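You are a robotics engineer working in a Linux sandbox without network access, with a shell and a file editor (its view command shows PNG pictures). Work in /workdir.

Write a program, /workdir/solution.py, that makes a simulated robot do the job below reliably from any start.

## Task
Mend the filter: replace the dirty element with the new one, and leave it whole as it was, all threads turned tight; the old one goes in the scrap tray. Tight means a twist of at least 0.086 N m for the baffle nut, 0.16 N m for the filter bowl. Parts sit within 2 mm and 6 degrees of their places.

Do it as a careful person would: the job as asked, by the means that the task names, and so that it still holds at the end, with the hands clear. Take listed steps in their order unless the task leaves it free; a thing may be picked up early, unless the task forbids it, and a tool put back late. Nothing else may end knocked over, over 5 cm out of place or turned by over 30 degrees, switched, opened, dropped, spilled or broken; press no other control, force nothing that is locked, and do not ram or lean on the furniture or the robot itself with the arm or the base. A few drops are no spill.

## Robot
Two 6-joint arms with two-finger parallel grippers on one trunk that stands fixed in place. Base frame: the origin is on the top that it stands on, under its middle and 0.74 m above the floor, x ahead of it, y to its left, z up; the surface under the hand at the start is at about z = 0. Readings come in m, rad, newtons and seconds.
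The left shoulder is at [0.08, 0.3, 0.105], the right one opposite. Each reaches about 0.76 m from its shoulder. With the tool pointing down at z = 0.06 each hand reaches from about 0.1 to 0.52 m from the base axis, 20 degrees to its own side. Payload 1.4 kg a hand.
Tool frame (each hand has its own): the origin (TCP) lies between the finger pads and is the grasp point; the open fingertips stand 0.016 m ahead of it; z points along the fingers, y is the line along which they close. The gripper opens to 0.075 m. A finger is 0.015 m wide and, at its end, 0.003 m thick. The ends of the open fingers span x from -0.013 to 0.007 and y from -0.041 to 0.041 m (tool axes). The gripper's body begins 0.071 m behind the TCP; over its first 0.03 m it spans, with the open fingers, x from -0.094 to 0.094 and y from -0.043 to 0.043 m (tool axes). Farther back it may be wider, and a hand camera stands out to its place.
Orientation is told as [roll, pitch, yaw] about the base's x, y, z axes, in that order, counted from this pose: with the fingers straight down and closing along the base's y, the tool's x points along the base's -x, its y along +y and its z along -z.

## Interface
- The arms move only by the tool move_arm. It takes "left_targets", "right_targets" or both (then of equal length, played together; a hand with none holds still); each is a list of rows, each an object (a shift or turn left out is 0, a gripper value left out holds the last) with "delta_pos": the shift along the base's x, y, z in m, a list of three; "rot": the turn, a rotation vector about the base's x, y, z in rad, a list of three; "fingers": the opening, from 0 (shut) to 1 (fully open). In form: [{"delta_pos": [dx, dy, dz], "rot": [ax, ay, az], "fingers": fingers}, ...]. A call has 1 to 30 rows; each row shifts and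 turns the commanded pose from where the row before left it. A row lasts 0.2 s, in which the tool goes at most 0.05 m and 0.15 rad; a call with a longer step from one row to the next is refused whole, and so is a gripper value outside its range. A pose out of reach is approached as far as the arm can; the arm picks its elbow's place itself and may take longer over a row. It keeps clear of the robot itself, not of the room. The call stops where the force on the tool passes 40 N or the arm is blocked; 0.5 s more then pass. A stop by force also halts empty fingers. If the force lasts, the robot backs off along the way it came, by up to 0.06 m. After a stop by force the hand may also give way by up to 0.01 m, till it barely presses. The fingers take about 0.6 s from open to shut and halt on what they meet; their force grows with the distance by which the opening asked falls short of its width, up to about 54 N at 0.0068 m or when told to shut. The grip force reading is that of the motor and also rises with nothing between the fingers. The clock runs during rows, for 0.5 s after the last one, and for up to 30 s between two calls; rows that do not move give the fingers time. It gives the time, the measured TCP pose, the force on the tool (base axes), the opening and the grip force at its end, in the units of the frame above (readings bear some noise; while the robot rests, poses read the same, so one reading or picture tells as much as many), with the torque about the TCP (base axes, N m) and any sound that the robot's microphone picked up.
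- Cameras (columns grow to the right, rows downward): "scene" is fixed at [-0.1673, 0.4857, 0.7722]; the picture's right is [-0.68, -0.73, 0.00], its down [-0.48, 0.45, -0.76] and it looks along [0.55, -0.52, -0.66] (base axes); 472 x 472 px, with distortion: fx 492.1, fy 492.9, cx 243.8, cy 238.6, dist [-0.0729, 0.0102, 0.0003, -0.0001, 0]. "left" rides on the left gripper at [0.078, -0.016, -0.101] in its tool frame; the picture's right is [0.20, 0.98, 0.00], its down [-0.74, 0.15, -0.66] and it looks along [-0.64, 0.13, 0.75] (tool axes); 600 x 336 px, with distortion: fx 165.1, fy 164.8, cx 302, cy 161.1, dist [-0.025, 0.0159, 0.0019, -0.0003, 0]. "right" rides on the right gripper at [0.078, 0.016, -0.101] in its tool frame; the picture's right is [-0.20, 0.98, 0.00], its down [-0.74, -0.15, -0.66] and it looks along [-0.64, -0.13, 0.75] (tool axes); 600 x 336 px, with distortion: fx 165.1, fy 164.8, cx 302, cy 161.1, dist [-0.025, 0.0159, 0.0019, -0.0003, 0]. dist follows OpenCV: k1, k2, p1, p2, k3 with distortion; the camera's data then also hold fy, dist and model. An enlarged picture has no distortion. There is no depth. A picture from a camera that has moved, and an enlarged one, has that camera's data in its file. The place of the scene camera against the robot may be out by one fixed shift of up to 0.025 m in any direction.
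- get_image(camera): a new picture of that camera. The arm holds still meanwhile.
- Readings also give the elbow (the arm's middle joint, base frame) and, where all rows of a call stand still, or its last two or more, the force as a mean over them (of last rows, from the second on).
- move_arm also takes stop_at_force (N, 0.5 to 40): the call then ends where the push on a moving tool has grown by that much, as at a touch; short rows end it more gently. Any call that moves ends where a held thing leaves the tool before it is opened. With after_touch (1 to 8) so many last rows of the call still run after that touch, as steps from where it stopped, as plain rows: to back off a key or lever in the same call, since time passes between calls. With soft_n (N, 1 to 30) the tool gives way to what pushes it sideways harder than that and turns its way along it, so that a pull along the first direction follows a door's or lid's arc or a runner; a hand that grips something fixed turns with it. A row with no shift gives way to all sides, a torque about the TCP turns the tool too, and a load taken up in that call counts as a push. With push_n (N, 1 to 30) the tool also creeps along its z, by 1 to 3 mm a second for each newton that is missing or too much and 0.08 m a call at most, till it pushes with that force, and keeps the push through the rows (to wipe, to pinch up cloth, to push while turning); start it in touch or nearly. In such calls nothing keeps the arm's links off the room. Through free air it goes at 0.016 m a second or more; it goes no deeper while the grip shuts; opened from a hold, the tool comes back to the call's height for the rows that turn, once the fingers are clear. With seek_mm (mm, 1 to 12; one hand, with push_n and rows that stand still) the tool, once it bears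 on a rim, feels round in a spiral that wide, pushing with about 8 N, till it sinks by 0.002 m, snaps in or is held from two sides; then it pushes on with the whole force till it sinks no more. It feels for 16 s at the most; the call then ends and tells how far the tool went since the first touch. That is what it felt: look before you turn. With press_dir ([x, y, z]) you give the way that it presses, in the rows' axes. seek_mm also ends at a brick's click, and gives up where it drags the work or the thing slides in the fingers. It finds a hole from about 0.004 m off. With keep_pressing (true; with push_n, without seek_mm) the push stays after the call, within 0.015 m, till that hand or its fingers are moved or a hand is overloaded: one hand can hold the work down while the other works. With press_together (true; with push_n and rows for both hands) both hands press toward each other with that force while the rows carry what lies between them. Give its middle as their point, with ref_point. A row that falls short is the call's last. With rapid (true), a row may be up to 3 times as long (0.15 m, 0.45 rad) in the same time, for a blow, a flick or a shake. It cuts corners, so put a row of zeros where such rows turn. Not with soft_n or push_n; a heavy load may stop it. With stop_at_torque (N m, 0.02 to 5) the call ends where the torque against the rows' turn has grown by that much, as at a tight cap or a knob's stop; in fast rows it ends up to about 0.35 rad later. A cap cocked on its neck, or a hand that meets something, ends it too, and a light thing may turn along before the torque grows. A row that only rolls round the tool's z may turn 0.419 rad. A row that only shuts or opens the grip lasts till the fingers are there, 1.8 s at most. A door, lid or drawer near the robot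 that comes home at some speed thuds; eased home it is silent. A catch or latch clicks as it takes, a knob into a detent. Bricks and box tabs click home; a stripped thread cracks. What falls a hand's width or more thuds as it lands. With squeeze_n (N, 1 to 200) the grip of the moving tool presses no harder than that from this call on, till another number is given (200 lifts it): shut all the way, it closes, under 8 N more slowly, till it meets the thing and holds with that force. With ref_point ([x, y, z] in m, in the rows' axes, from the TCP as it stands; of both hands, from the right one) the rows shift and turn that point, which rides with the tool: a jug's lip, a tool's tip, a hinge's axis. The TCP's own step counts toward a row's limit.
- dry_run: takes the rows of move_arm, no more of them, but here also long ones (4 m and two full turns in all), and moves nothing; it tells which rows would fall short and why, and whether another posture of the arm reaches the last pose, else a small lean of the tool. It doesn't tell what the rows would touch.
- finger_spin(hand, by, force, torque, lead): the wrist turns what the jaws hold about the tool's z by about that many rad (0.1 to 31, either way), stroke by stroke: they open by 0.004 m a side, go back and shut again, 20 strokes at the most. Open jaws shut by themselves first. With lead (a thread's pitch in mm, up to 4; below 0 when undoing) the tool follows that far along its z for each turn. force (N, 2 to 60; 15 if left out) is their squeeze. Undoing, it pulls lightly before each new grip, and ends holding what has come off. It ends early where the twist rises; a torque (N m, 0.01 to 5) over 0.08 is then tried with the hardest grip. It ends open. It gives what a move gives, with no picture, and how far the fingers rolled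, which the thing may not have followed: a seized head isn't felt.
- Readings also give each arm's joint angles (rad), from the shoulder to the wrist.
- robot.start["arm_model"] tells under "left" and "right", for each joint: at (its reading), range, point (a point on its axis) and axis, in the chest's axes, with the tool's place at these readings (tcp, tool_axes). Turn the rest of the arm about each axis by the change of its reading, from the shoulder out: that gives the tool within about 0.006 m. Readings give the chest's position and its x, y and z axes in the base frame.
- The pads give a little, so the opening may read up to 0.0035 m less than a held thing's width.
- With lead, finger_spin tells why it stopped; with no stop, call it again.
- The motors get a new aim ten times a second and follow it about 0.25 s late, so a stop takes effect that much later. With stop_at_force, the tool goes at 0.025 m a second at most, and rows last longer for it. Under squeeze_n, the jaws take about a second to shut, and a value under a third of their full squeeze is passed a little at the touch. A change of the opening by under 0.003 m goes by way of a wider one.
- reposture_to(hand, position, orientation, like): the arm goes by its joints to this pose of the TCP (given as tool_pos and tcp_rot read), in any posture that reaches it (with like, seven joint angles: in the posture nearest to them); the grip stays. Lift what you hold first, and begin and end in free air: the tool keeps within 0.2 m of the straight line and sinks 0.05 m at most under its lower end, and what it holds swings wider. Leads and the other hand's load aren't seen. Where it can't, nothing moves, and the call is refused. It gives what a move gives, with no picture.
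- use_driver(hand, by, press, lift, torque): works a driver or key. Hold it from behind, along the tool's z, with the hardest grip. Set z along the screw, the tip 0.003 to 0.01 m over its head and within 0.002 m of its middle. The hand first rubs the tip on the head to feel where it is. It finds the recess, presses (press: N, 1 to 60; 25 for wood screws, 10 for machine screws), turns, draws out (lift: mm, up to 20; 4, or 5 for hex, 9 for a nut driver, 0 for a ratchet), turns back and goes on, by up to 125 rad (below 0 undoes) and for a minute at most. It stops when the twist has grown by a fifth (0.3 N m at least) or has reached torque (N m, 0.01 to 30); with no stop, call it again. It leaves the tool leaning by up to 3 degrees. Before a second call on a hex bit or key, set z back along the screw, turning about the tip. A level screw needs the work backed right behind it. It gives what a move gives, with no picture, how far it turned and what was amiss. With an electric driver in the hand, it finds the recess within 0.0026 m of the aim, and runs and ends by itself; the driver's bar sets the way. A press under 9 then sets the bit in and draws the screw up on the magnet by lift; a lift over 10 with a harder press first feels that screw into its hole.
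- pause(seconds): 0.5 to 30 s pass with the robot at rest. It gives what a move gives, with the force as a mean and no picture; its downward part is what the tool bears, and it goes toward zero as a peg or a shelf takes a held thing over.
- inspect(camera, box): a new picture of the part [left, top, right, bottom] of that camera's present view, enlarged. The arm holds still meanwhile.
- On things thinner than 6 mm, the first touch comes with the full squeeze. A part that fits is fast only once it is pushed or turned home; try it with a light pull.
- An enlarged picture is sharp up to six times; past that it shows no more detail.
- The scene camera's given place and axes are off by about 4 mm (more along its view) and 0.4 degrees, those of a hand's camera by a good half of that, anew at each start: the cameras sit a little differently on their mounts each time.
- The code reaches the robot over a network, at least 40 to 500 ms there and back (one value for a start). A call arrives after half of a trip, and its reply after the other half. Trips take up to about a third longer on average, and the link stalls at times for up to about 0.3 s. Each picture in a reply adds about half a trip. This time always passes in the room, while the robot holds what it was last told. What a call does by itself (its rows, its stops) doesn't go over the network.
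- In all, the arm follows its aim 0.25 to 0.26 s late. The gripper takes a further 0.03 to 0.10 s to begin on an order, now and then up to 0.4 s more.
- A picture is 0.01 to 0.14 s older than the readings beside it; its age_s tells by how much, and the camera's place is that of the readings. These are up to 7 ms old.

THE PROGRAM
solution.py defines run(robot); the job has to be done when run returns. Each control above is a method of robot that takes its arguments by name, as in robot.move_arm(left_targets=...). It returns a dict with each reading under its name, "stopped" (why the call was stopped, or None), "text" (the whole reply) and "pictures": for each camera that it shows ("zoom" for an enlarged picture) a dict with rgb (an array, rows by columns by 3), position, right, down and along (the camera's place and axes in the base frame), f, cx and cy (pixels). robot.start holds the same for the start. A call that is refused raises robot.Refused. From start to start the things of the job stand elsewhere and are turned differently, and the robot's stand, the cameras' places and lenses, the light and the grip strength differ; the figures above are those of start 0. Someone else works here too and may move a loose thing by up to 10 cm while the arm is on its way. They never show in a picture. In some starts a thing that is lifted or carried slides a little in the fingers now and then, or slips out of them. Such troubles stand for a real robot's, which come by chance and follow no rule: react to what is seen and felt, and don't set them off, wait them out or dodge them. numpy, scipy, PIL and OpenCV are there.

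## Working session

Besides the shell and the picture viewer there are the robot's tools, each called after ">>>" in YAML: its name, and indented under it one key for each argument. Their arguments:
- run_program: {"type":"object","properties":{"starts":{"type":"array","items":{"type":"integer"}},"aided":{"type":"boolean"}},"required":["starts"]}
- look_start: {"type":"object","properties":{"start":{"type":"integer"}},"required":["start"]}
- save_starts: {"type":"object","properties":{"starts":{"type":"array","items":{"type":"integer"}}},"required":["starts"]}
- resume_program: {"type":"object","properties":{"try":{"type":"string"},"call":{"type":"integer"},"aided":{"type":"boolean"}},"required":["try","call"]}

Start 0 reads:
t: 0.0
left_tool_pos: [0.3974, 0.2951, 0.1128]
left_tcp_rot: [-0.007, 0.014, 0.002]
left_wrist_force: [-0.2, -0.7, -0.8]
left_moment: [0.03, -0.01, -0.02]
left_finger_gap: 0.0749
left_finger_force: 0.1
left_joint angles: [0.009, 0.44, 0.0, 1.337, 1.379, 1.564, 0.01]
left_elbow: [0.1931, 0.2989, 0.3439]
right_tool_pos: [0.3973, -0.2952, 0.1191]
right_tcp_rot: [0.008, 0.031, -0.002]
right_wrist_force: [0.5, 0.0, 0.6]
right_moment: [0.01, 0.02, 0.04]
right_finger_gap: 0.0749
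right_finger_force: 0.2
right_joint angles: [0.009, 0.459, 0.0, 1.286, 1.426, 1.562, 0.01]
right_elbow: [0.1971, -0.2988, 0.3421]
chest position: [-0.0, -0.0, 0.1049]
chest axes: [[1.0, 0.0, 0.0], [0.0, 1.0, 0.0], [0.0, 0.0, 1.0]]
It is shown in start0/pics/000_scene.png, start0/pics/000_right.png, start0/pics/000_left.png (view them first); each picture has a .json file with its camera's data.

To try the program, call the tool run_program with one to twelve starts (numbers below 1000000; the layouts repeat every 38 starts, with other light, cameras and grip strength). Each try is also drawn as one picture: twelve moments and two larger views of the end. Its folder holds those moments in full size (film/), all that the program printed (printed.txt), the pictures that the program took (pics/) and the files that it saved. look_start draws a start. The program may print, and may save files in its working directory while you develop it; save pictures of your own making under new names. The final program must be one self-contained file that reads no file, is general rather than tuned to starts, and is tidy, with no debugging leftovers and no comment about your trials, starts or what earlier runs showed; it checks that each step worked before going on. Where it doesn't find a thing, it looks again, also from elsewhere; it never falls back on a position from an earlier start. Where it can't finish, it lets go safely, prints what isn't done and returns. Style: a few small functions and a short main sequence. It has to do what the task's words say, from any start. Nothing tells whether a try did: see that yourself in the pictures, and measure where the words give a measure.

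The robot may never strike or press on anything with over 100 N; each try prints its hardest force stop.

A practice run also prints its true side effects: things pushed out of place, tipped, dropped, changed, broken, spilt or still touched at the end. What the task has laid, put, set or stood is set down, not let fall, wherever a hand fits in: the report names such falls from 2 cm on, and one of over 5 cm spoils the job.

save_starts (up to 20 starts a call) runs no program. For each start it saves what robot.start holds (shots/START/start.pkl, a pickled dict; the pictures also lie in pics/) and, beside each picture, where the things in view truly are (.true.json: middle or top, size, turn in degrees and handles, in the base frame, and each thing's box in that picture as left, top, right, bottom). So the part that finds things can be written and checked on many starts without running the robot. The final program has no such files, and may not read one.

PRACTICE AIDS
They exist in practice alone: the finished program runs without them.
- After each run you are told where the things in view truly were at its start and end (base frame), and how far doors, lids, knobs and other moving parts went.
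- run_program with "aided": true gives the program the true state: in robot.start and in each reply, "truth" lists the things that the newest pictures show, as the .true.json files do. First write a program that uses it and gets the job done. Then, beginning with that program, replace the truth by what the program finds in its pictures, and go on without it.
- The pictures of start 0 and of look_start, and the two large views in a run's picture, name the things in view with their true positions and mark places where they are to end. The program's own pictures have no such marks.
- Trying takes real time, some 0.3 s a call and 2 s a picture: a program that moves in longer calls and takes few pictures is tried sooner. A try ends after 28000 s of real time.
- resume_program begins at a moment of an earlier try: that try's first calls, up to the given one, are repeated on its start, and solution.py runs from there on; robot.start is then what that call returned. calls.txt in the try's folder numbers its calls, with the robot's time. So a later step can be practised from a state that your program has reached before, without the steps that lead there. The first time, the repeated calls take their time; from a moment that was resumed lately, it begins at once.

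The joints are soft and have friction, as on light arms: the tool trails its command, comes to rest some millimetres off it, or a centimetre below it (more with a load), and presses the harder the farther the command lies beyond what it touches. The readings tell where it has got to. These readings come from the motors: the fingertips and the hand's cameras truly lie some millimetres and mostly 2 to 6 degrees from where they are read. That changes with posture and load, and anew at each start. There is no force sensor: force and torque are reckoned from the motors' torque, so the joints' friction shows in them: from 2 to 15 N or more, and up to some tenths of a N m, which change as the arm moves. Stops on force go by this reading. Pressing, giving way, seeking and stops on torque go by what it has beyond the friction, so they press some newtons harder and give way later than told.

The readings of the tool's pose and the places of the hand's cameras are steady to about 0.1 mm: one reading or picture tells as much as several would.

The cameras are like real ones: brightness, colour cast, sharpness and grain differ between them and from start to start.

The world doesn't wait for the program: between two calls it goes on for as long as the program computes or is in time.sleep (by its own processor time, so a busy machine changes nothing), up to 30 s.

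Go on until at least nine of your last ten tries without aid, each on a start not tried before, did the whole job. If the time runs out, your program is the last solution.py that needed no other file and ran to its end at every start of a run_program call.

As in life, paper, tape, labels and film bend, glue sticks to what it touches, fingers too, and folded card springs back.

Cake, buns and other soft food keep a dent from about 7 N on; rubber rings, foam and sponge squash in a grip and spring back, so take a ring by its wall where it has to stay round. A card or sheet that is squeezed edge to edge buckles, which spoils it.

```bash
cd /workdir; ls -laR . | head -50; cat start0/pics/*.json; nproc; free -g; python3 -V; pip list 2>/dev/null
```

```text
.:
total 16
drwxr-xr-x  4 agent agent 4096 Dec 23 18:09 .
drwxr-xr-x 22 root  root  4096 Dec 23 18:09 ..
drwxr-xr-x  2 agent agent 4096 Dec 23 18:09 pics
drwxr-xr-x  3 agent agent 4096 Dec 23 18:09 start0

./pics:
total 8
drwxr-xr-x 2 agent agent 4096 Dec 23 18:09 .
drwxr-xr-x 4 agent agent 4096 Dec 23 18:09 ..

./start0:
total 12
drwxr-xr-x 3 agent agent 4096 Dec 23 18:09 .
drwxr-xr-x 4 agent agent 4096 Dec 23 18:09 ..
drwxr-xr-x 2 agent agent 4096 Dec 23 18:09 pics

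./start0/pics:
total 904
drwxr-xr-x 2 agent agent   4096 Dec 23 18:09 .
drwxr-xr-x 3 agent agent   4096 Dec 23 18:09 ..
-rw-r--r-- 1 agent agent    276 Jan  1  1970 000_left.json
-rw-r--r-- 1 agent agent 273204 Jan  1  1970 000_left.png
-rw-r--r-- 1 agent agent    277 Jan  1  1970 000_right.json
-rw-r--r-- 1 agent agent 267276 Jan  1  1970 000_right.png
-rw-r--r-- 1 agent agent    277 Jan  1  1970 000_scene.json
-rw-r--r-- 1 agent agent 359944 Jan  1  1970 000_scene.png
{"position": [0.3204, 0.2789, 0.2146], "right": [-0.2049, 0.9788, -0.005], "down": [0.7478, 0.1598, 0.6444], "along": [0.6315, 0.1284, -0.7646], "f": 165.1, "cx": 302.0, "cy": 161.1, "fy": 164.8, "dist": [-0.025, 0.0159, 0.0019, -0.0003, 0], "model": "radial", "age_s": 0.034}{"position": [0.3222, -0.2793, 0.2226], "right": [0.2037, 0.9791, 0.001], "down": [0.7595, -0.1587, 0.6309], "along": [0.6178, -0.1277, -0.7758], "f": 165.1, "cx": 302.0, "cy": 161.1, "fy": 164.8, "dist": [-0.025, 0.0159, 0.0019, -0.0003, 0], "model": "radial", "age_s": 0.016}{"position": [-0.1673, 0.4857, 0.7722], "right": [-0.6823, -0.7311, 0.0], "down": [-0.4789, 0.447, -0.7556], "along": [0.5524, -0.5155, -0.6551], "f": 492.1, "cx": 243.8, "cy": 238.6, "fy": 492.9, "dist": [-0.0729, 0.0102, 0.0003, -0.0001, 0], "model": "radial", "age_s": 0.07}2
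               total        used        free      shared  buff/cache   available
Mem:               3           0           3           0           0           3
Swap:              0           0           0
Python 3.13.15
```

View /workdir/start0/pics/000_scene.png

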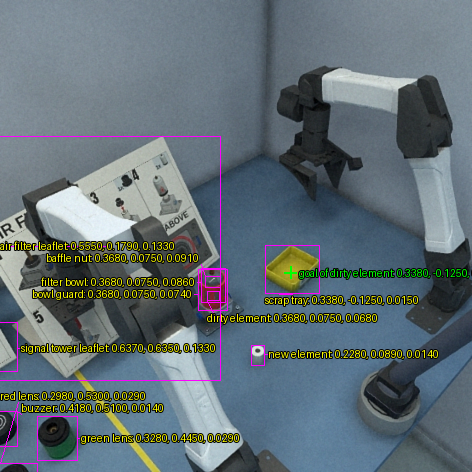

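View /workdir/start0/pics/000_right.png

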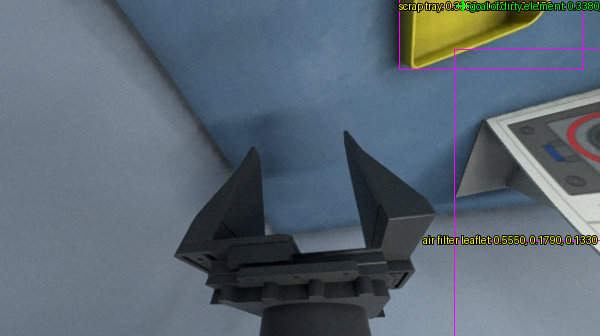

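View /workdir/start0/pics/000_left.png

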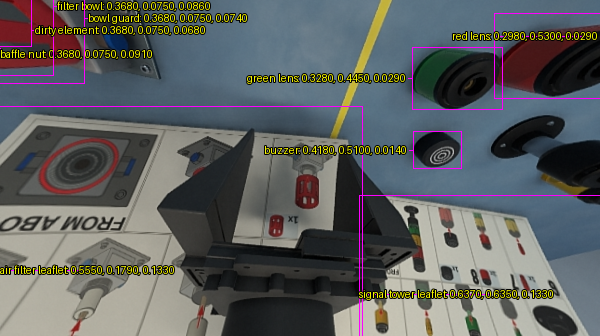

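>>> save_starts:
  starts: [0,1,2,3,4,5,6,7,8,9,10,11,12,13,14,15,16,17,18,19]

```text
shots/0: start.pkl, pics/000_scene.true.json, pics/000_right.true.json, pics/000_left.true.json
shots/1: start.pkl, pics/000_scene.true.json, pics/000_right.true.json, pics/000_left.true.json
shots/2: start.pkl, pics/000_scene.true.json, pics/000_right.true.json, pics/000_left.true.json
shots/3: start.pkl, pics/000_scene.true.json, pics/000_right.true.json, pics/000_left.true.json
shots/4: start.pkl, pics/000_scene.true.json, pics/000_right.true.json, pics/000_left.true.json
shots/5: start.pkl, pics/000_scene.true.json, pics/000_right.true.json, pics/000_left.true.json
shots/6: start.pkl, pics/000_scene.true.json, pics/000_right.true.json, pics/000_left.true.json
shots/7: start.pkl, pics/000_scene.true.json, pics/000_right.true.json, pics/000_left.true.json
shots/8: start.pkl, pics/000_scene.true.json, pics/000_right.true.json, pics/000_left.true.json
shots/9: start.pkl, pics/000_scene.true.json, pics/000_right.true.json, pics/000_left.true.json
shots/10: start.pkl, pics/000_scene.true.json, pics/000_right.true.json, pics/000_left.true.json
shots/11: start.pkl, pics/000_scene.true.json, pics/000_right.true.json, pics/000_left.true.json
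shots/12: start.pkl, pics/000_scene.true.json, pics/000_right.true.json, pics/000_left.true.json
shots/13: start.pkl, pics/000_scene.true.json, pics/000_right.true.json, pics/000_left.true.json
shots/14: start.pkl, pics/000_scene.true.json, pics/000_right.true.json, pics/000_left.true.json
shots/15: start.pkl, pics/000_scene.true.json, pics/000_right.true.json, pics/000_left.true.json
shots/16: start.pkl, pics/000_scene.true.json, pics/000_right.true.json, pics/000_left.true.json
shots/17: start.pkl, pics/000_scene.true.json, pics/000_right.true.json, pics/000_left.true.json
shots/18: start.pkl, pics/000_scene.true.json, pics/000_right.true.json, pics/000_left.true.json
shots/19: start.pkl, pics/000_scene.true.json, pics/000_right.true.json, pics/000_left.true.json
```

>>> look_start:
  start: 1

```text
t: 0.0
left_tool_pos: [0.3971, 0.2956, 0.1131]
left_tcp_rot: [-0.007, 0.016, 0.0]
left_wrist_force: [0.6, 0.0, -1.1]
left_moment: [-0.03, 0.0, 0.02]
left_finger_gap: 0.075
left_finger_force: 0.0
left_joint angles: [0.009, 0.44, 0.0, 1.335, 1.382, 1.564, 0.009]
left_elbow: [0.193, 0.2991, 0.344]
right_tool_pos: [0.3961, -0.2958, 0.1199]
right_tcp_rot: [0.01, 0.035, 0.017]
right_wrist_force: [-0.1, -0.2, 0.1]
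right_moment: [0.0, -0.02, -0.01]
right_finger_gap: 0.075
right_finger_force: 0.0
right_joint angles: [0.009, 0.459, 0.0, 1.286, 1.433, 1.56, -0.009]
right_elbow: [0.1971, -0.299, 0.3421]
chest position: [-0.0, 0.0001, 0.105]
chest axes: [[1.0, 0.0, 0.0], [0.0, 1.0, 0.0], [0.0, 0.0, 1.0]]
pictures: runs/002_start1/pics/000_scene.png, runs/002_start1/pics/000_right.png, runs/002_start1/pics/000_left.png
```

```bash
cd /workdir; ls shots/0 shots/0/pics runs/*; python3 -c "
import json,pickle
for c in ['scene','left','right']:
    print(c); print(json.dumps(json.load(open(f'shots/0/pics/000_{c}.true.json')),indent=None))
s=pickle.load(open('shots/0/start.pkl','rb'))
for k,v in s.items():
    if k=='pictures':
        for c,p in v.items(): print(c,{a:(b if a!='rgb' else b.shape) for a,b in p.items()})
    else: print(k,repr(v))
import cv2,scipy,numpy; print(cv2.__version__,scipy.__version__,numpy.__version__)
"; python3 -c "import mujoco" ; python3 -c "import torch"; python3 -c "import matplotlib"; python3 -c "import sklearn"; which gcc g++ cc
```

```text
runs/002_start1:
pics

shots/0:
pics
start.pkl

shots/0/pics:
000_left.json
000_left.png
000_left.true.json
000_right.json
000_right.png
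000_right.true.json
000_scene.json
000_scene.png
000_scene.true.json
scene
{"time_s": 0.0, "things": [{"name": "new element", "centre": [0.228, 0.089, 0.014], "size": [0.024, 0.024, 0.028], "yaw": 23.0, "tilt": 0, "foot_top_z": [0.0, 0.028], "box": [251, 345, 264, 365]}, {"name": "baffle nut", "centre": [0.368, 0.075, 0.091], "size": [0.029, 0.029, 0.018], "yaw": -90.0, "tilt": 0, "foot_top_z": [0.082, 0.1], "box": [205, 276, 220, 287]}, {"name": "filter bowl", "centre": [0.368, 0.075, 0.086], "size": [0.044, 0.044, 0.084], "yaw": -90.0, "tilt": 0, "foot_top_z": [0.044, 0.128], "box": [201, 268, 225, 302]}, {"name": "bowl guard", "centre": [0.368, 0.075, 0.074], "size": [0.052, 0.052, 0.06], "yaw": -90.0, "tilt": 0, "foot_top_z": [0.044, 0.104], "box": [198, 269, 227, 310]}, {"name": "dirty element", "centre": [0.368, 0.075, 0.068], "size": [0.024, 0.024, 0.028], "yaw": -90.0, "tilt": 0, "foot_top_z": [0.054, 0.082], "box": [207, 291, 219, 300]}, {"name": "scrap tray", "top": [0.338, -0.125, 0.004], "size": [0.09, 0.07], "yaw": 97.0}, {"name": "green lens", "centre": [0.328, 0.445, 0.029], "size": [0.05, 0.05, 0.058], "yaw": 90.0, "tilt": 0, "foot_top_z": [0.0, 0.058], "box": [37, 416, 77, 460]}, {"name": "air filter leaflet", "centre": [0.555, 0.179, 0.133], "size": [0.42, 0.193, 0.265], "yaw": -83.0, "tilt": 0, "foot_top_z": [0.0, 0.265], "box": [-4, 136, 220, 380]}, {"name": "scrap tray", "centre": [0.338, -0.125, 0.015], "size": [0.1, 0.08, 0.03], "yaw": -83.0, "tilt": 0, "foot_top_z": [0.0, 0.03], "box": [265, 245, 319, 293]}, {"name": "buzzer", "centre": [0.418, 0.51, 0.014], "size": [0.05, 0.05, 0.028], "yaw": 90.0, "tilt": 0, "foot_top_z": [0.0, 0.028], "box": [-3, 411, 17, 446]}, {"name": "red lens", "centre": [0.298, 0.53, 0.029], "size": [0.05, 0.05, 0.058], "yaw":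 90.0, "tilt": 0, "foot_top_z": [0.0, 0.058], "box": [-1, 463, 37, 485]}, {"name": "signal tower leaflet", "centre": [0.637, 0.635, 0.133], "size": [0.42, 0.193, 0.265], "yaw": -90.0, "tilt": 0, "foot_top_z": [0.0, 0.265], "box": [-4, 322, 17, 371]}]}
left
{"time_s": 0.0, "things": [{"name": "new element", "centre": [0.228, 0.089, 0.014], "size": [0.024, 0.024, 0.028], "yaw": 23.0, "tilt": 0, "foot_top_z": [0.0, 0.028]}, {"name": "baffle nut", "centre": [0.368, 0.075, 0.091], "size": [0.029, 0.029, 0.018], "yaw": -90.0, "tilt": 0, "foot_top_z": [0.082, 0.1], "box": [-164, -34, -26, 45]}, {"name": "filter bowl", "centre": [0.368, 0.075, 0.086], "size": [0.044, 0.044, 0.084], "yaw": -90.0, "tilt": 0, "foot_top_z": [0.044, 0.128], "box": [-182, -81, 53, 75]}, {"name": "bowl guard", "centre": [0.368, 0.075, 0.074], "size": [0.052, 0.052, 0.06], "yaw": -90.0, "tilt": 0, "foot_top_z": [0.044, 0.104], "box": [-189, -96, 84, 83]}, {"name": "dirty element", "centre": [0.368, 0.075, 0.068], "size": [0.024, 0.024, 0.028], "yaw": -90.0, "tilt": 0, "foot_top_z": [0.054, 0.082], "box": [-100, -21, 31, 46]}, {"name": "scrap tray", "top": [0.338, -0.125, 0.004], "size": [0.09, 0.07], "yaw": 97.0}, {"name": "green lens", "centre": [0.328, 0.445, 0.029], "size": [0.05, 0.05, 0.058], "yaw": 90.0, "tilt": 0, "foot_top_z": [0.0, 0.058], "box": [412, 47, 502, 109]}, {"name": "air filter leaflet", "centre": [0.555, 0.179, 0.133], "size": [0.42, 0.193, 0.265], "yaw": -83.0, "tilt": 0, "foot_top_z": [0.0, 0.265], "box": [-198, 106, 362, 439]}, {"name": "scrap tray", "centre": [0.338, -0.125, 0.015], "size": [0.1, 0.08, 0.03], "yaw": -83.0, "tilt": 0, "foot_top_z": [0.0, 0.03]}, {"name": "buzzer", "centre": [0.418, 0.51, 0.014], "size": [0.05, 0.05, 0.028], "yaw": 90.0, "tilt": 0, "foot_top_z": [0.0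, 0.028], "box": [413, 131, 461, 168]}, {"name": "red lens", "centre": [0.298, 0.53, 0.029], "size": [0.05, 0.05, 0.058], "yaw": 90.0, "tilt": 0, "foot_top_z": [0.0, 0.058], "box": [494, 13, 670, 98]}, {"name": "signal tower leaflet", "centre": [0.637, 0.635, 0.133], "size": [0.42, 0.193, 0.265], "yaw": -90.0, "tilt": 0, "foot_top_z": [0.0, 0.265], "box": [359, 195, 624, 391]}]}
right
{"time_s": 0.0, "things": [{"name": "new element", "centre": [0.228, 0.089, 0.014], "size": [0.024, 0.024, 0.028], "yaw": 23.0, "tilt": 0, "foot_top_z": [0.0, 0.028]}, {"name": "baffle nut", "centre": [0.368, 0.075, 0.091], "size": [0.029, 0.029, 0.018], "yaw": -90.0, "tilt": 0, "foot_top_z": [0.082, 0.1]}, {"name": "filter bowl", "centre": [0.368, 0.075, 0.086], "size": [0.044, 0.044, 0.084], "yaw": -90.0, "tilt": 0, "foot_top_z": [0.044, 0.128]}, {"name": "bowl guard", "centre": [0.368, 0.075, 0.074], "size": [0.052, 0.052, 0.06], "yaw": -90.0, "tilt": 0, "foot_top_z": [0.044, 0.104]}, {"name": "dirty element", "centre": [0.368, 0.075, 0.068], "size": [0.024, 0.024, 0.028], "yaw": -90.0, "tilt": 0, "foot_top_z": [0.054, 0.082]}, {"name": "scrap tray", "top": [0.338, -0.125, 0.004], "size": [0.09, 0.07], "yaw": 97.0}, {"name": "green lens", "centre": [0.328, 0.445, 0.029], "size": [0.05, 0.05, 0.058], "yaw": 90.0, "tilt": 0, "foot_top_z": [0.0, 0.058]}, {"name": "air filter leaflet", "centre": [0.555, 0.179, 0.133], "size": [0.42, 0.193, 0.265], "yaw": -83.0, "tilt": 0, "foot_top_z": [0.0, 0.265], "box": [454, 49, 798, 432]}, {"name": "scrap tray", "centre": [0.338, -0.125, 0.015], "size": [0.1, 0.08, 0.03], "yaw": -83.0, "tilt": 0, "foot_top_z": [0.0, 0.03], "box": [399, -56, 583, 69]}, {"name": "buzzer", "centre": [0.418, 0.51, 0.014], "size": [0.05, 0.05, 0.028], "yaw": 90.0, "tilt": 0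, "foot_top_z": [0.0, 0.028]}, {"name": "red lens", "centre": [0.298, 0.53, 0.029], "size": [0.05, 0.05, 0.058], "yaw": 90.0, "tilt": 0, "foot_top_z": [0.0, 0.058]}, {"name": "signal tower leaflet", "centre": [0.637, 0.635, 0.133], "size": [0.42, 0.193, 0.265], "yaw": -90.0, "tilt": 0, "foot_top_z": [0.0, 0.265]}]}
stopped None
text 't: 0.0\nleft_tool_pos: [0.3974, 0.2951, 0.1128]\nleft_tcp_rot: [-0.007, 0.014, 0.002]\nleft_wrist_force: [-0.2, -0.7, -0.8]\nleft_moment: [0.03, -0.01, -0.02]\nleft_finger_gap: 0.0749\nleft_finger_force: 0.1\nleft_joint angles: [0.009, 0.44, 0.0, 1.337, 1.379, 1.564, 0.01]\nleft_elbow: [0.1931, 0.2989, 0.3439]\nright_tool_pos: [0.3973, -0.2952, 0.1191]\nright_tcp_rot: [0.008, 0.031, -0.002]\nright_wrist_force: [0.5, 0.0, 0.6]\nright_moment: [0.01, 0.02, 0.04]\nright_finger_gap: 0.0749\nright_finger_force: 0.2\nright_joint angles: [0.009, 0.459, 0.0, 1.286, 1.426, 1.562, 0.01]\nright_elbow: [0.1971, -0.2988, 0.3421]\nchest position: [-0.0, -0.0, 0.1049]\nchest axes: [[1.0, 0.0, 0.0], [0.0, 1.0, 0.0], [0.0, 0.0, 1.0]]'
t 0.0
left_tool_pos [0.3974, 0.2951, 0.1128]
left_tcp_rot [-0.007, 0.014, 0.002]
left_wrist_force [-0.2, -0.7, -0.8]
left_moment [0.03, -0.01, -0.02]
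left_finger_gap 0.0749
left_finger_force 0.1
left_joint angles [0.009, 0.44, 0.0, 1.337, 1.379, 1.564, 0.01]
left_elbow [0.1931, 0.2989, 0.3439]
right_tool_pos [0.3973, -0.2952, 0.1191]
right_tcp_rot [0.008, 0.031, -0.002]
right_wrist_force [0.5, 0.0, 0.6]
right_moment [0.01, 0.02, 0.04]
right_finger_gap 0.0749
right_finger_force 0.2
right_joint angles [0.009, 0.459, 0.0, 1.286, 1.426, 1.562, 0.01]
right_elbow [0.1971, -0.2988, 0.3421]
chest position [-0.0, -0.0, 0.1049]
chest axes [[1.0, 0.0, 0.0], [0.0, 1.0, 0.0], [0.0, 0.0, 1.0]]
scene {'position': array([-0.1673,  0.4857,  0.7722]), 'right': array([-0.6823, -0.7311,  0.    ]), 'down': array([-0.4789,  0.447 , -0.7556]), 'along': array([ 0.5524, -0.5155, -0.6551]), 'f': 492.1, 'cx': 243.8, 'cy': 238.6, 'fy': 492.9, 'dist': array([-0.0729,  0.0102,  0.0003, -0.0001,  0.    ]), 'model': 'radial', 'age_s': 0.07, 'rgb': (472, 472, 3)}
right {'position': array([ 0.3222, -0.2793,  0.2226]), 'right': array([0.2037, 0.9791, 0.001 ]), 'down': array([ 0.7595, -0.1587,  0.6309]), 'along': array([ 0.6178, -0.1277, -0.7758]), 'f': 165.1, 'cx': 302.0, 'cy': 161.1, 'fy': 164.8, 'dist': array([-0.025 ,  0.0159,  0.0019, -0.0003,  0.    ]), 'model': 'radial', 'age_s': 0.016, 'rgb': (336, 600, 3)}
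left {'position': array([0.3204, 0.2789, 0.2146]), 'right': array([-0.2049,  0.9788, -0.005 ]), 'down': array([0.7478, 0.1598, 0.6444]), 'along': array([ 0.6315,  0.1284, -0.7646]), 'f': 165.1, 'cx': 302.0, 'cy': 161.1, 'fy': 164.8, 'dist': array([-0.025 ,  0.0159,  0.0019, -0.0003,  0.    ]), 'model': 'radial', 'age_s': 0.034, 'rgb': (336, 600, 3)}
arm_model {'left': {'at': [0.0096, 0.44035, 0.0, 1.3364, 1.37794, 1.56382, 0.01117], 'range': [[-2.58309, 3.01942], [-1.53589, 2.05949], [0.0, 0.0], [0.03491, 3.05433], [-1.53589, 1.53589], [0.03491, 3.10669], [-2.05949, 2.05949]], 'point': [[0.06, 0.3, -0.0409], [0.08, 0.2998, 0.0], [0.08, 0.2998, 0.0], [0.1925, 0.2987, 0.2389], [0.4446, 0.2963, 0.2475], [0.4831, 0.296, 0.173], [0.4432, 0.2961, 0.1382]], 'axis': [[0.0, 0.0, -1.0], [0.0095, 1.0, 0.0], [0.0, 0.0, 0.0], [0.0095, 1.0, 0.0], [0.0095, 1.0, 0.0], [0.9999, -0.0095, -0.0131], [0.0132, 0.0069, 0.9999]], 'slides': [False, False, False, False, False, False, False], 'tcp': [0.3974, 0.2951, 0.0078], 'tool_axes': [[-0.9999, -0.0016, 0.0132], [-0.0017, 1.0, -0.0069], [-0.0132, -0.0069, -0.9999]]}, 'right': {'at': [0.00838, 0.45937, 0.0, 1.28701, 1.42663, 1.56155, 0.00977], 'range': [[-2.58309, 3.01942], [-1.53589, 2.05949], [0.0, 0.0], [0.03491, 3.05433], [-1.53589, 1.53589], [0.03491, 3.10669], [-2.05949, 2.05949]], 'point': [[0.06, -0.3, -0.0409], [0.08, -0.2998, 0.0], [0.08, -0.2998, 0.0], [0.1971, -0.2988, 0.2367], [0.4488, -0.2967, 0.2529], [0.4859, -0.2964, 0.1777], [0.4453, -0.2964, 0.1437]], 'axis': [[0.0, 0.0, 1.0], [-0.0085, 1.0, 0.0], [0.0, 0.0, 0.0], [-0.0085, 1.0, 0.0], [-0.0085, 1.0, 0.0], [-0.9995, -0.0085, 0.0314], [-0.0315, 0.009, -0.9995]], 'slides': [False, False, False, False, False, False, False], 'tcp': [0.3972, -0.2952, 0.0141], 'tool_axes': [[-0.9995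, 0.0014, 0.0315], [0.0017, 1.0, 0.0089], [-0.0315, 0.009, -0.9995]]}}
4.12.0 1.16.1 2.3.5Traceback (most recent call last):
  File "<string>", line 1, in <module>
    import torch
ModuleNotFoundError: No module named 'torch'
Traceback (most recent call last):
  File "<string>", line 1, in <module>
    import matplotlib
ModuleNotFoundError: No module named 'matplotlib'
Traceback (most recent call last):
  File "<string>", line 1, in <module>
    import sklearn
ModuleNotFoundError: No module named 'sklearn'
which: no gcc in (/usr/local/sbin:/usr/local/bin:/usr/sbin:/usr/bin:/sbin:/bin)
which: no g++ in (/usr/local/sbin:/usr/local/bin:/usr/sbin:/usr/bin:/sbin:/bin)
which: no cc in (/usr/local/sbin:/usr/local/bin:/usr/sbin:/usr/bin:/sbin:/bin)
```

>>> save_starts:
  starts: [20,21,22,23,24,25,26,27,28,29,30,31,32,33,34,35,36,37]

```text
shots/20: start.pkl, pics/000_scene.true.json, pics/000_right.true.json, pics/000_left.true.json
shots/21: start.pkl, pics/000_scene.true.json, pics/000_right.true.json, pics/000_left.true.json
shots/22: start.pkl, pics/000_scene.true.json, pics/000_right.true.json, pics/000_left.true.json
shots/23: start.pkl, pics/000_scene.true.json, pics/000_right.true.json, pics/000_left.true.json
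shots/24: start.pkl, pics/000_scene.true.json, pics/000_right.true.json, pics/000_left.true.json
shots/25: start.pkl, pics/000_scene.true.json, pics/000_right.true.json, pics/000_left.true.json
shots/26: start.pkl, pics/000_scene.true.json, pics/000_right.true.json, pics/000_left.true.json
shots/27: start.pkl, pics/000_scene.true.json, pics/000_right.true.json, pics/000_left.true.json
shots/28: start.pkl, pics/000_scene.true.json, pics/000_right.true.json, pics/000_left.true.json
shots/29: start.pkl, pics/000_scene.true.json, pics/000_right.true.json, pics/000_left.true.json
shots/30: start.pkl, pics/000_scene.true.json, pics/000_right.true.json, pics/000_left.true.json
shots/31: start.pkl, pics/000_scene.true.json, pics/000_right.true.json, pics/000_left.true.json
shots/32: start.pkl, pics/000_scene.true.json, pics/000_right.true.json, pics/000_left.true.json
shots/33: start.pkl, pics/000_scene.true.json, pics/000_right.true.json, pics/000_left.true.json
shots/34: start.pkl, pics/000_scene.true.json, pics/000_right.true.json, pics/000_left.true.json
shots/35: start.pkl, pics/000_scene.true.json, pics/000_right.true.json, pics/000_left.true.json
shots/36: start.pkl, pics/000_scene.true.json, pics/000_right.true.json, pics/000_left.true.json
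shots/37: start.pkl, pics/000_scene.true.json, pics/000_right.true.json, pics/000_left.true.json
```

```bash
cd /workdir; cat > lay.py <<'E'
import json,pickle
for i in range(38):
    T=json.load(open(f'shots/{i}/pics/000_scene.true.json'))['things']
    s=pickle.load(open(f'shots/{i}/start.pkl','rb'))
    d={t['name']:t for t in T if 'centre' in t}
    f=lambda n: (d[n]['centre'],d[n]['yaw']) if n in d else None
    print(i,'bowl',f('filter bowl'),'new',f('new element'),'tray',f('scrap tray'),'leaf',f('air filter leaflet'), 'cam',s['pictures']['scene']['position'])
    print('     ',[(n,d[n]['centre'][:2]) for n in d if n not in ('filter bowl','new element','scrap tray','air filter leaflet','baffle nut','bowl guard','dirty element')], d['bowl guard']['yaw'] if 'bowl guard' in d else None, d['baffle nut']['yaw'] if 'baffle nut' in d else None,d['filter bowl']['size'] if 'filter bowl' in d else None)
E
python3 lay.py
python3 -c "
from PIL import Image
for k in range(4):
    W=Image.new('RGB',(472*4,472*3))
    for j in range(12):
        i=k*12+j
        if i<38: W.paste(Image.open(f'shots/{i}/pics/000_scene.png'),(472*(j%4),472*(j//4)))
    W.save(f'pics/sheet{k}.png')
"
```

```text
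0 bowl ([0.368, 0.075, 0.086], -90.0) new ([0.228, 0.089, 0.014], 23.0) tray ([0.338, -0.125, 0.015], -83.0) leaf ([0.555, 0.179, 0.133], -83.0) cam [-0.1673  0.4857  0.7722]
      [('green lens', [0.328, 0.445]), ('buzzer', [0.418, 0.51]), ('red lens', [0.298, 0.53]), ('signal tower leaflet', [0.637, 0.635])] -90.0 -90.0 [0.044, 0.044, 0.084]
1 bowl ([0.368, 0.075, 0.086], -90.0) new ([0.33, 0.156, 0.014], -176.0) tray ([0.245, -0.067, 0.015], -87.0) leaf ([0.574, 0.07, 0.133], -82.0) cam [-0.2511  0.4706  1.0998]
      [('green lens', [0.328, 0.445]), ('buzzer', [0.418, 0.51]), ('red lens', [0.298, 0.53]), ('signal tower leaflet', [0.637, 0.635])] -90.0 -90.0 [0.044, 0.044, 0.084]
2 bowl ([0.318, -0.075, 0.086], -90.0) new ([0.346, 0.052, 0.014], 159.0) tray ([0.17, -0.024, 0.015], -142.0) leaf ([0.548, -0.043, 0.133], -83.0) cam [-0.0841  0.0531  0.9675]
      [('buzzer', [0.368, 0.36]), ('green lens', [0.278, 0.295]), ('red lens', [0.248, 0.38]), ('signal tower leaflet', [0.587, 0.485])] -90.0 -90.0 [0.044, 0.044, 0.084]
3 bowl ([0.368, -0.325, 0.086], -90.0) new ([0.253, -0.21, 0.014], 12.0) tray ([0.293, -0.433, 0.015], -63.0) leaf ([0.571, -0.319, 0.133], -108.0) cam [-0.0148  0.0648  1.0256]
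      [('red lens', [0.298, 0.13]), ('buzzer', [0.418, 0.11]), ('signal tower leaflet', [0.637, 0.235]), ('green lens', [0.328, 0.045])] -90.0 -90.0 [0.044, 0.044, 0.084]
4 bowl ([0.368, -0.125, 0.086], -90.0) new ([0.308, 0.078, 0.014], -46.0) tray ([0.24, -0.116, 0.015], 26.0) leaf ([0.601, -0.178, 0.133], -97.0) cam [-0.0977  0.4504  0.8225]
      [('buzzer', [0.418, 0.31]), ('green lens', [0.328, 0.245]), ('red lens', [0.298, 0.33]), ('signal tower leaflet', [0.637, 0.435])] -90.0 -90.0 [0.044, 0.044, 0.084]
5 bowl ([0.368, -0.225, 0.086], -90.0) new ([0.279, -0.135, 0.014], 27.0) tray ([0.215, -0.22, 0.015], 87.0) leaf ([0.567, -0.323, 0.133], -72.0) cam [-0.0718 -0.2119  1.0826]
      [('buzzer', [0.418, 0.21]), ('red lens', [0.298, 0.23]), ('green lens', [0.328, 0.145]), ('signal tower leaflet', [0.637, 0.335])] -90.0 -90.0 [0.044, 0.044, 0.084]
6 bowl ([0.368, 0.075, 0.086], -90.0) new ([0.099, 0.078, 0.014], -36.0) tray ([0.381, -0.04, 0.015], -112.0) leaf ([0.596, 0.124, 0.133], -95.0) cam [0.0145 0.0089 1.0883]
      [('green lens', [0.328, 0.445]), ('buzzer', [0.418, 0.51]), ('red lens', [0.298, 0.53]), ('signal tower leaflet', [0.637, 0.635])] -90.0 -90.0 [0.044, 0.044, 0.084]
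7 bowl ([0.368, 0.075, 0.086], -90.0) new ([0.226, 0.036, 0.014], 44.0) tray ([0.315, -0.114, 0.015], -90.0) leaf ([0.532, 0.081, 0.133], -93.0) cam [-0.0451  1.099   0.4132]
      [('green lens', [0.328, 0.445]), ('buzzer', [0.418, 0.51]), ('red lens', [0.298, 0.53]), ('signal tower leaflet', [0.637, 0.635])] -90.0 -90.0 [0.044, 0.044, 0.084]
8 bowl ([0.368, 0.075, 0.086], -90.0) new ([0.205, 0.013, 0.014], -111.0) tray ([0.306, -0.118, 0.015], -86.0) leaf ([0.583, 0.081, 0.133], -94.0) cam [0.0203 0.0194 1.0082]
      [('green lens', [0.328, 0.445]), ('buzzer', [0.418, 0.51]), ('red lens', [0.298, 0.53]), ('signal tower leaflet', [0.637, 0.635])] -90.0 -90.0 [0.044, 0.044, 0.084]
9 bowl ([0.268, -0.275, 0.086], -90.0) new ([0.241, -0.107, 0.014], -166.0) tray ([0.197, -0.442, 0.015], -52.0) leaf ([0.476, -0.242, 0.133], -78.0) cam [-0.2985  0.4088  0.7571]
      [('signal tower leaflet', [0.537, 0.285]), ('buzzer', [0.318, 0.16]), ('red lens', [0.198, 0.18]), ('green lens', [0.228, 0.095])] -90.0 -90.0 [0.044, 0.044, 0.084]
10 bowl ([0.318, 0.025, 0.086], -90.0) new ([0.152, 0.038, 0.014], 11.0) tray ([0.267, -0.088, 0.015], -89.0) leaf ([0.555, -0.083, 0.133], -94.0) cam [-0.0123 -0.0429  0.9953]
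      [('green lens', [0.278, 0.395]), ('buzzer', [0.368, 0.46]), ('red lens', [0.248, 0.48]), ('signal tower leaflet', [0.587, 0.585])] -90.0 -90.0 [0.044, 0.044, 0.084]
11 bowl ([0.268, -0.375, 0.086], -90.0) new ([0.209, -0.253, 0.014], -58.0) tray ([0.186, -0.456, 0.015], 118.0) leaf ([0.446, -0.37, 0.133], -80.0) cam [-0.1567 -0.6718  0.8691]
      [('signal tower leaflet', [0.537, 0.185]), ('buzzer', [0.318, 0.06]), ('red lens', [0.198, 0.08]), ('green lens', [0.228, -0.005])] -90.0 -90.0 [0.044, 0.044, 0.084]
12 bowl ([0.268, -0.375, 0.086], -90.0) new ([0.138, -0.249, 0.014], 176.0) tray ([0.119, -0.486, 0.015], -39.0) leaf ([0.458, -0.431, 0.133], -93.0) cam [-0.1723  0.3622  0.9508]
      [('signal tower leaflet', [0.537, 0.185]), ('buzzer', [0.318, 0.06]), ('red lens', [0.198, 0.08]), ('green lens', [0.228, -0.005])] -90.0 -90.0 [0.044, 0.044, 0.084]
13 bowl ([0.318, 0.025, 0.086], -90.0) new ([0.152, 0.061, 0.014], 144.0) tray ([0.223, -0.107, 0.015], -51.0) leaf ([0.564, -0.062, 0.133], -91.0) cam [-0.2028  0.7168  1.0421]
      [('green lens', [0.278, 0.395]), ('buzzer', [0.368, 0.46]), ('red lens', [0.248, 0.48]), ('signal tower leaflet', [0.587, 0.585])] -90.0 -90.0 [0.044, 0.044, 0.084]
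14 bowl ([0.268, 0.075, 0.086], -90.0) new ([0.193, 0.085, 0.014], -23.0) tray ([0.196, -0.049, 0.015], 172.0) leaf ([0.511, 0.159, 0.133], -88.0) cam [-0.3321  0.6429  1.07  ]
      [('green lens', [0.228, 0.445]), ('buzzer', [0.318, 0.51]), ('red lens', [0.198, 0.53]), ('signal tower leaflet', [0.537, 0.635])] -90.0 -90.0 [0.044, 0.044, 0.084]
15 bowl ([0.268, -0.325, 0.086], -90.0) new ([0.274, -0.237, 0.014], 94.0) tray ([0.237, -0.492, 0.015], 140.0) leaf ([0.467, -0.213, 0.133], -95.0) cam [-0.1537  0.5613  0.6898]
      [('signal tower leaflet', [0.537, 0.235]), ('buzzer', [0.318, 0.11]), ('red lens', [0.198, 0.13]), ('green lens', [0.228, 0.045])] -90.0 -90.0 [0.044, 0.044, 0.084]
16 bowl ([0.318, -0.325, 0.086], -90.0) new ([0.269, -0.206, 0.014], 83.0) tray ([0.328, -0.431, 0.015], -99.0) leaf ([0.526, -0.389, 0.133], -80.0) cam [-0.4199  0.3414  0.6744]
      [('signal tower leaflet', [0.587, 0.235]), ('buzzer', [0.368, 0.11]), ('red lens', [0.248, 0.13]), ('green lens', [0.278, 0.045])] -90.0 -90.0 [0.044, 0.044, 0.084]
17 bowl ([0.268, 0.075, 0.086], -90.0) new ([0.374, 0.102, 0.014], 51.0) tray ([0.26, -0.061, 0.015], 176.0) leaf ([0.517, 0.052, 0.133], -88.0) cam [0.029  0.0897 0.9685]
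      [('buzzer', [0.318, 0.51]), ('red lens', [0.198, 0.53]), ('signal tower leaflet', [0.537, 0.635])] -90.0 -90.0 [0.044, 0.044, 0.084]
18 bowl ([0.268, 0.075, 0.086], -90.0) new ([0.176, 0.067, 0.014], -140.0) tray ([0.176, -0.055, 0.015], -112.0) leaf ([0.448, -0.002, 0.133], -85.0) cam [-0.2705  0.4504  0.7356]
      [('green lens', [0.228, 0.445]), ('buzzer', [0.318, 0.51]), ('signal tower leaflet', [0.537, 0.635])] -90.0 -90.0 [0.044, 0.044, 0.084]
19 bowl ([0.368, 0.075, 0.086], -90.0) new ([0.367, 0.162, 0.014], 31.0) tray ([0.25, -0.09, 0.015], -62.0) leaf ([0.525, 0.129, 0.133], -94.0) cam [-0.0339  0.1475  0.9803]
      [('green lens', [0.328, 0.445]), ('buzzer', [0.418, 0.51]), ('red lens', [0.298, 0.53]), ('signal tower leaflet', [0.637, 0.635])] -90.0 -90.0 [0.044, 0.044, 0.084]
20 bowl ([0.218, -0.325, 0.086], -90.0) new ([0.213, -0.182, 0.014], -111.0) tray ([0.171, -0.496, 0.015], -101.0) leaf ([0.431, -0.242, 0.133], -79.0) cam [-0.5222  0.5215  1.0573]
      [('signal tower leaflet', [0.487, 0.235]), ('buzzer', [0.268, 0.11]), ('red lens', [0.148, 0.13]), ('green lens', [0.178, 0.045])] -90.0 -90.0 [0.044, 0.044, 0.084]
21 bowl ([0.268, -0.275, 0.086], -90.0) new ([0.308, -0.168, 0.014], -39.0) tray ([0.351, -0.457, 0.015], -95.0) leaf ([0.471, -0.167, 0.133], -94.0) cam [-0.0509  0.4735  0.8665]
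      [('signal tower leaflet', [0.537, 0.285]), ('buzzer', [0.318, 0.16]), ('red lens', [0.198, 0.18]), ('green lens', [0.228, 0.095])] -90.0 -90.0 [0.044, 0.044, 0.084]
22 bowl ([0.368, 0.075, 0.086], -90.0) new ([0.149, 0.055, 0.014], 67.0) tray ([0.301, -0.101, 0.015], -119.0) leaf ([0.56, 0.029, 0.133], -106.0) cam [-0.2722 -0.2636  0.8271]
      [('green lens', [0.328, 0.445]), ('buzzer', [0.418, 0.51]), ('red lens', [0.298, 0.53]), ('signal tower leaflet', [0.637, 0.635])] -90.0 -90.0 [0.044, 0.044, 0.084]
23 bowl ([0.268, -0.325, 0.086], -90.0) new ([0.276, -0.464, 0.014], -5.0) tray ([0.162, -0.455, 0.015], -86.0) leaf ([0.483, -0.277, 0.133], -92.0) cam [-0.0571  0.6297  0.6908]
      [('signal tower leaflet', [0.537, 0.235]), ('buzzer', [0.318, 0.11]), ('red lens', [0.198, 0.13]), ('green lens', [0.228, 0.045])] -90.0 -90.0 [0.044, 0.044, 0.084]
24 bowl ([0.268, 0.075, 0.086], -90.0) new ([0.177, 0.071, 0.014], 115.0) tray ([0.279, -0.088, 0.015], -53.0) leaf ([0.481, 0.147, 0.133], -97.0) cam [-0.3159  0.6399  1.1014]
      [('green lens', [0.228, 0.445]), ('buzzer', [0.318, 0.51]), ('red lens', [0.198, 0.53]), ('signal tower leaflet', [0.537, 0.635])] -90.0 -90.0 [0.044, 0.044, 0.084]
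25 bowl ([0.318, 0.025, 0.086], -90.0) new ([0.293, -0.061, 0.014], 64.0) tray ([0.206, 0.059, 0.015], 56.0) leaf ([0.511, -0.071, 0.133], -84.0) cam [-0.3449  0.4464  1.1235]
      [('green lens', [0.278, 0.395]), ('buzzer', [0.368, 0.46]), ('red lens', [0.248, 0.48]), ('signal tower leaflet', [0.587, 0.585])] -90.0 -90.0 [0.044, 0.044, 0.084]
26 bowl ([0.318, -0.075, 0.086], -90.0) new ([0.335, 0.067, 0.014], -123.0) tray ([0.181, -0.079, 0.015], -28.0) leaf ([0.526, -0.048, 0.133], -74.0) cam [-0.3257  0.3722  0.6965]
      [('buzzer', [0.368, 0.36]), ('green lens', [0.278, 0.295]), ('red lens', [0.248, 0.38]), ('signal tower leaflet', [0.587, 0.485])] -90.0 -90.0 [0.044, 0.044, 0.084]
27 bowl ([0.368, 0.075, 0.086], -90.0) new ([0.234, 0.037, 0.014], 14.0) tray ([0.267, -0.071, 0.015], -125.0) leaf ([0.569, 0.012, 0.133], -106.0) cam [0.0495 0.0511 0.9698]
      [('green lens', [0.328, 0.445]), ('buzzer', [0.418, 0.51]), ('red lens', [0.298, 0.53]), ('signal tower leaflet', [0.637, 0.635])] -90.0 -90.0 [0.044, 0.044, 0.084]
28 bowl ([0.318, 0.025, 0.086], -90.0) new ([0.237, 0.139, 0.014], 119.0) tray ([0.253, -0.1, 0.015], -102.0) leaf ([0.524, 0.07, 0.133], -79.0) cam [-0.0133  0.0149  0.9535]
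      [('green lens', [0.278, 0.395]), ('buzzer', [0.368, 0.46]), ('red lens', [0.248, 0.48]), ('signal tower leaflet', [0.587, 0.585])] -90.0 -90.0 [0.044, 0.044, 0.084]
29 bowl ([0.218, -0.325, 0.086], -90.0) new ([0.126, -0.127, 0.014], 143.0) tray ([0.303, -0.34, 0.015], 79.0) leaf ([0.47, -0.303, 0.133], -88.0) cam [-0.2772  0.6375  0.566 ]
      [('signal tower leaflet', [0.487, 0.235]), ('buzzer', [0.268, 0.11]), ('red lens', [0.148, 0.13]), ('green lens', [0.178, 0.045])] -90.0 -90.0 [0.044, 0.044, 0.084]
30 bowl ([0.318, -0.075, 0.086], -90.0) new ([0.32, 0.054, 0.014], -66.0) tray ([0.195, -0.073, 0.015], -167.0) leaf ([0.526, -0.174, 0.133], -87.0) cam [-0.1623 -0.4612  0.8542]
      [('buzzer', [0.368, 0.36]), ('green lens', [0.278, 0.295]), ('red lens', [0.248, 0.38]), ('signal tower leaflet', [0.587, 0.485])] -90.0 -90.0 [0.044, 0.044, 0.084]
31 bowl ([0.318, -0.275, 0.086], -90.0) new ([0.244, -0.233, 0.014], -7.0) tray ([0.282, -0.392, 0.015], -124.0) leaf ([0.502, -0.246, 0.133], -78.0) cam [-0.3589  0.3359  0.713 ]
      [('buzzer', [0.368, 0.16]), ('signal tower leaflet', [0.587, 0.285]), ('red lens', [0.248, 0.18]), ('green lens', [0.278, 0.095])] -90.0 -90.0 [0.044, 0.044, 0.084]
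32 bowl ([0.368, -0.325, 0.086], -90.0) new ([0.353, -0.418, 0.014], 111.0) tray ([0.321, -0.177, 0.015], -177.0) leaf ([0.528, -0.273, 0.133], -96.0) cam [-0.023  -0.5548  0.849 ]
      [('red lens', [0.298, 0.13]), ('buzzer', [0.418, 0.11]), ('signal tower leaflet', [0.637, 0.235]), ('green lens', [0.328, 0.045])] -90.0 -90.0 [0.044, 0.044, 0.084]
33 bowl ([0.318, -0.375, 0.086], -90.0) new ([0.296, -0.251, 0.014], -172.0) tray ([0.204, -0.51, 0.015], -69.0) leaf ([0.527, -0.481, 0.133], -106.0) cam [0.1268 0.4652 0.8871]
      [('signal tower leaflet', [0.587, 0.185]), ('buzzer', [0.368, 0.06]), ('red lens', [0.248, 0.08]), ('green lens', [0.278, -0.005])] -90.0 -90.0 [0.044, 0.044, 0.084]
34 bowl ([0.268, -0.375, 0.086], -90.0) new ([0.249, -0.204, 0.014], 166.0) tray ([0.137, -0.474, 0.015], -90.0) leaf ([0.451, -0.341, 0.133], -90.0) cam [-0.5573  0.8962  0.5133]
      [('signal tower leaflet', [0.537, 0.185]), ('buzzer', [0.318, 0.06]), ('red lens', [0.198, 0.08]), ('green lens', [0.228, -0.005])] -90.0 -90.0 [0.044, 0.044, 0.084]
35 bowl ([0.318, 0.025, 0.086], -90.0) new ([0.26, 0.121, 0.014], -85.0) tray ([0.229, -0.078, 0.015], -111.0) leaf ([0.524, -0.015, 0.133], -89.0) cam [-0.2669  0.6219  1.0433]
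      [('green lens', [0.278, 0.395]), ('buzzer', [0.368, 0.46]), ('red lens', [0.248, 0.48]), ('signal tower leaflet', [0.587, 0.585])] -90.0 -90.0 [0.044, 0.044, 0.084]
36 bowl ([0.268, -0.275, 0.086], -90.0) new ([0.31, -0.176, 0.014], 154.0) tray ([0.192, -0.44, 0.015], -53.0) leaf ([0.492, -0.221, 0.133], -95.0) cam [0.0098 0.5921 0.7437]
      [('signal tower leaflet', [0.537, 0.285]), ('buzzer', [0.318, 0.16]), ('green lens', [0.228, 0.095])] -90.0 -90.0 [0.044, 0.044, 0.084]
37 bowl ([0.368, 0.075, 0.086], -90.0) new ([0.377, -0.071, 0.014], -173.0) tray ([0.285, -0.094, 0.015], -111.0) leaf ([0.553, 0.139, 0.133], -79.0) cam [-0.0245  0.0585  0.9386]
      [('green lens', [0.328, 0.445]), ('buzzer', [0.418, 0.51]), ('red lens', [0.298, 0.53]), ('signal tower leaflet', [0.637, 0.635])] -90.0 -90.0 [0.044, 0.044, 0.084]
```

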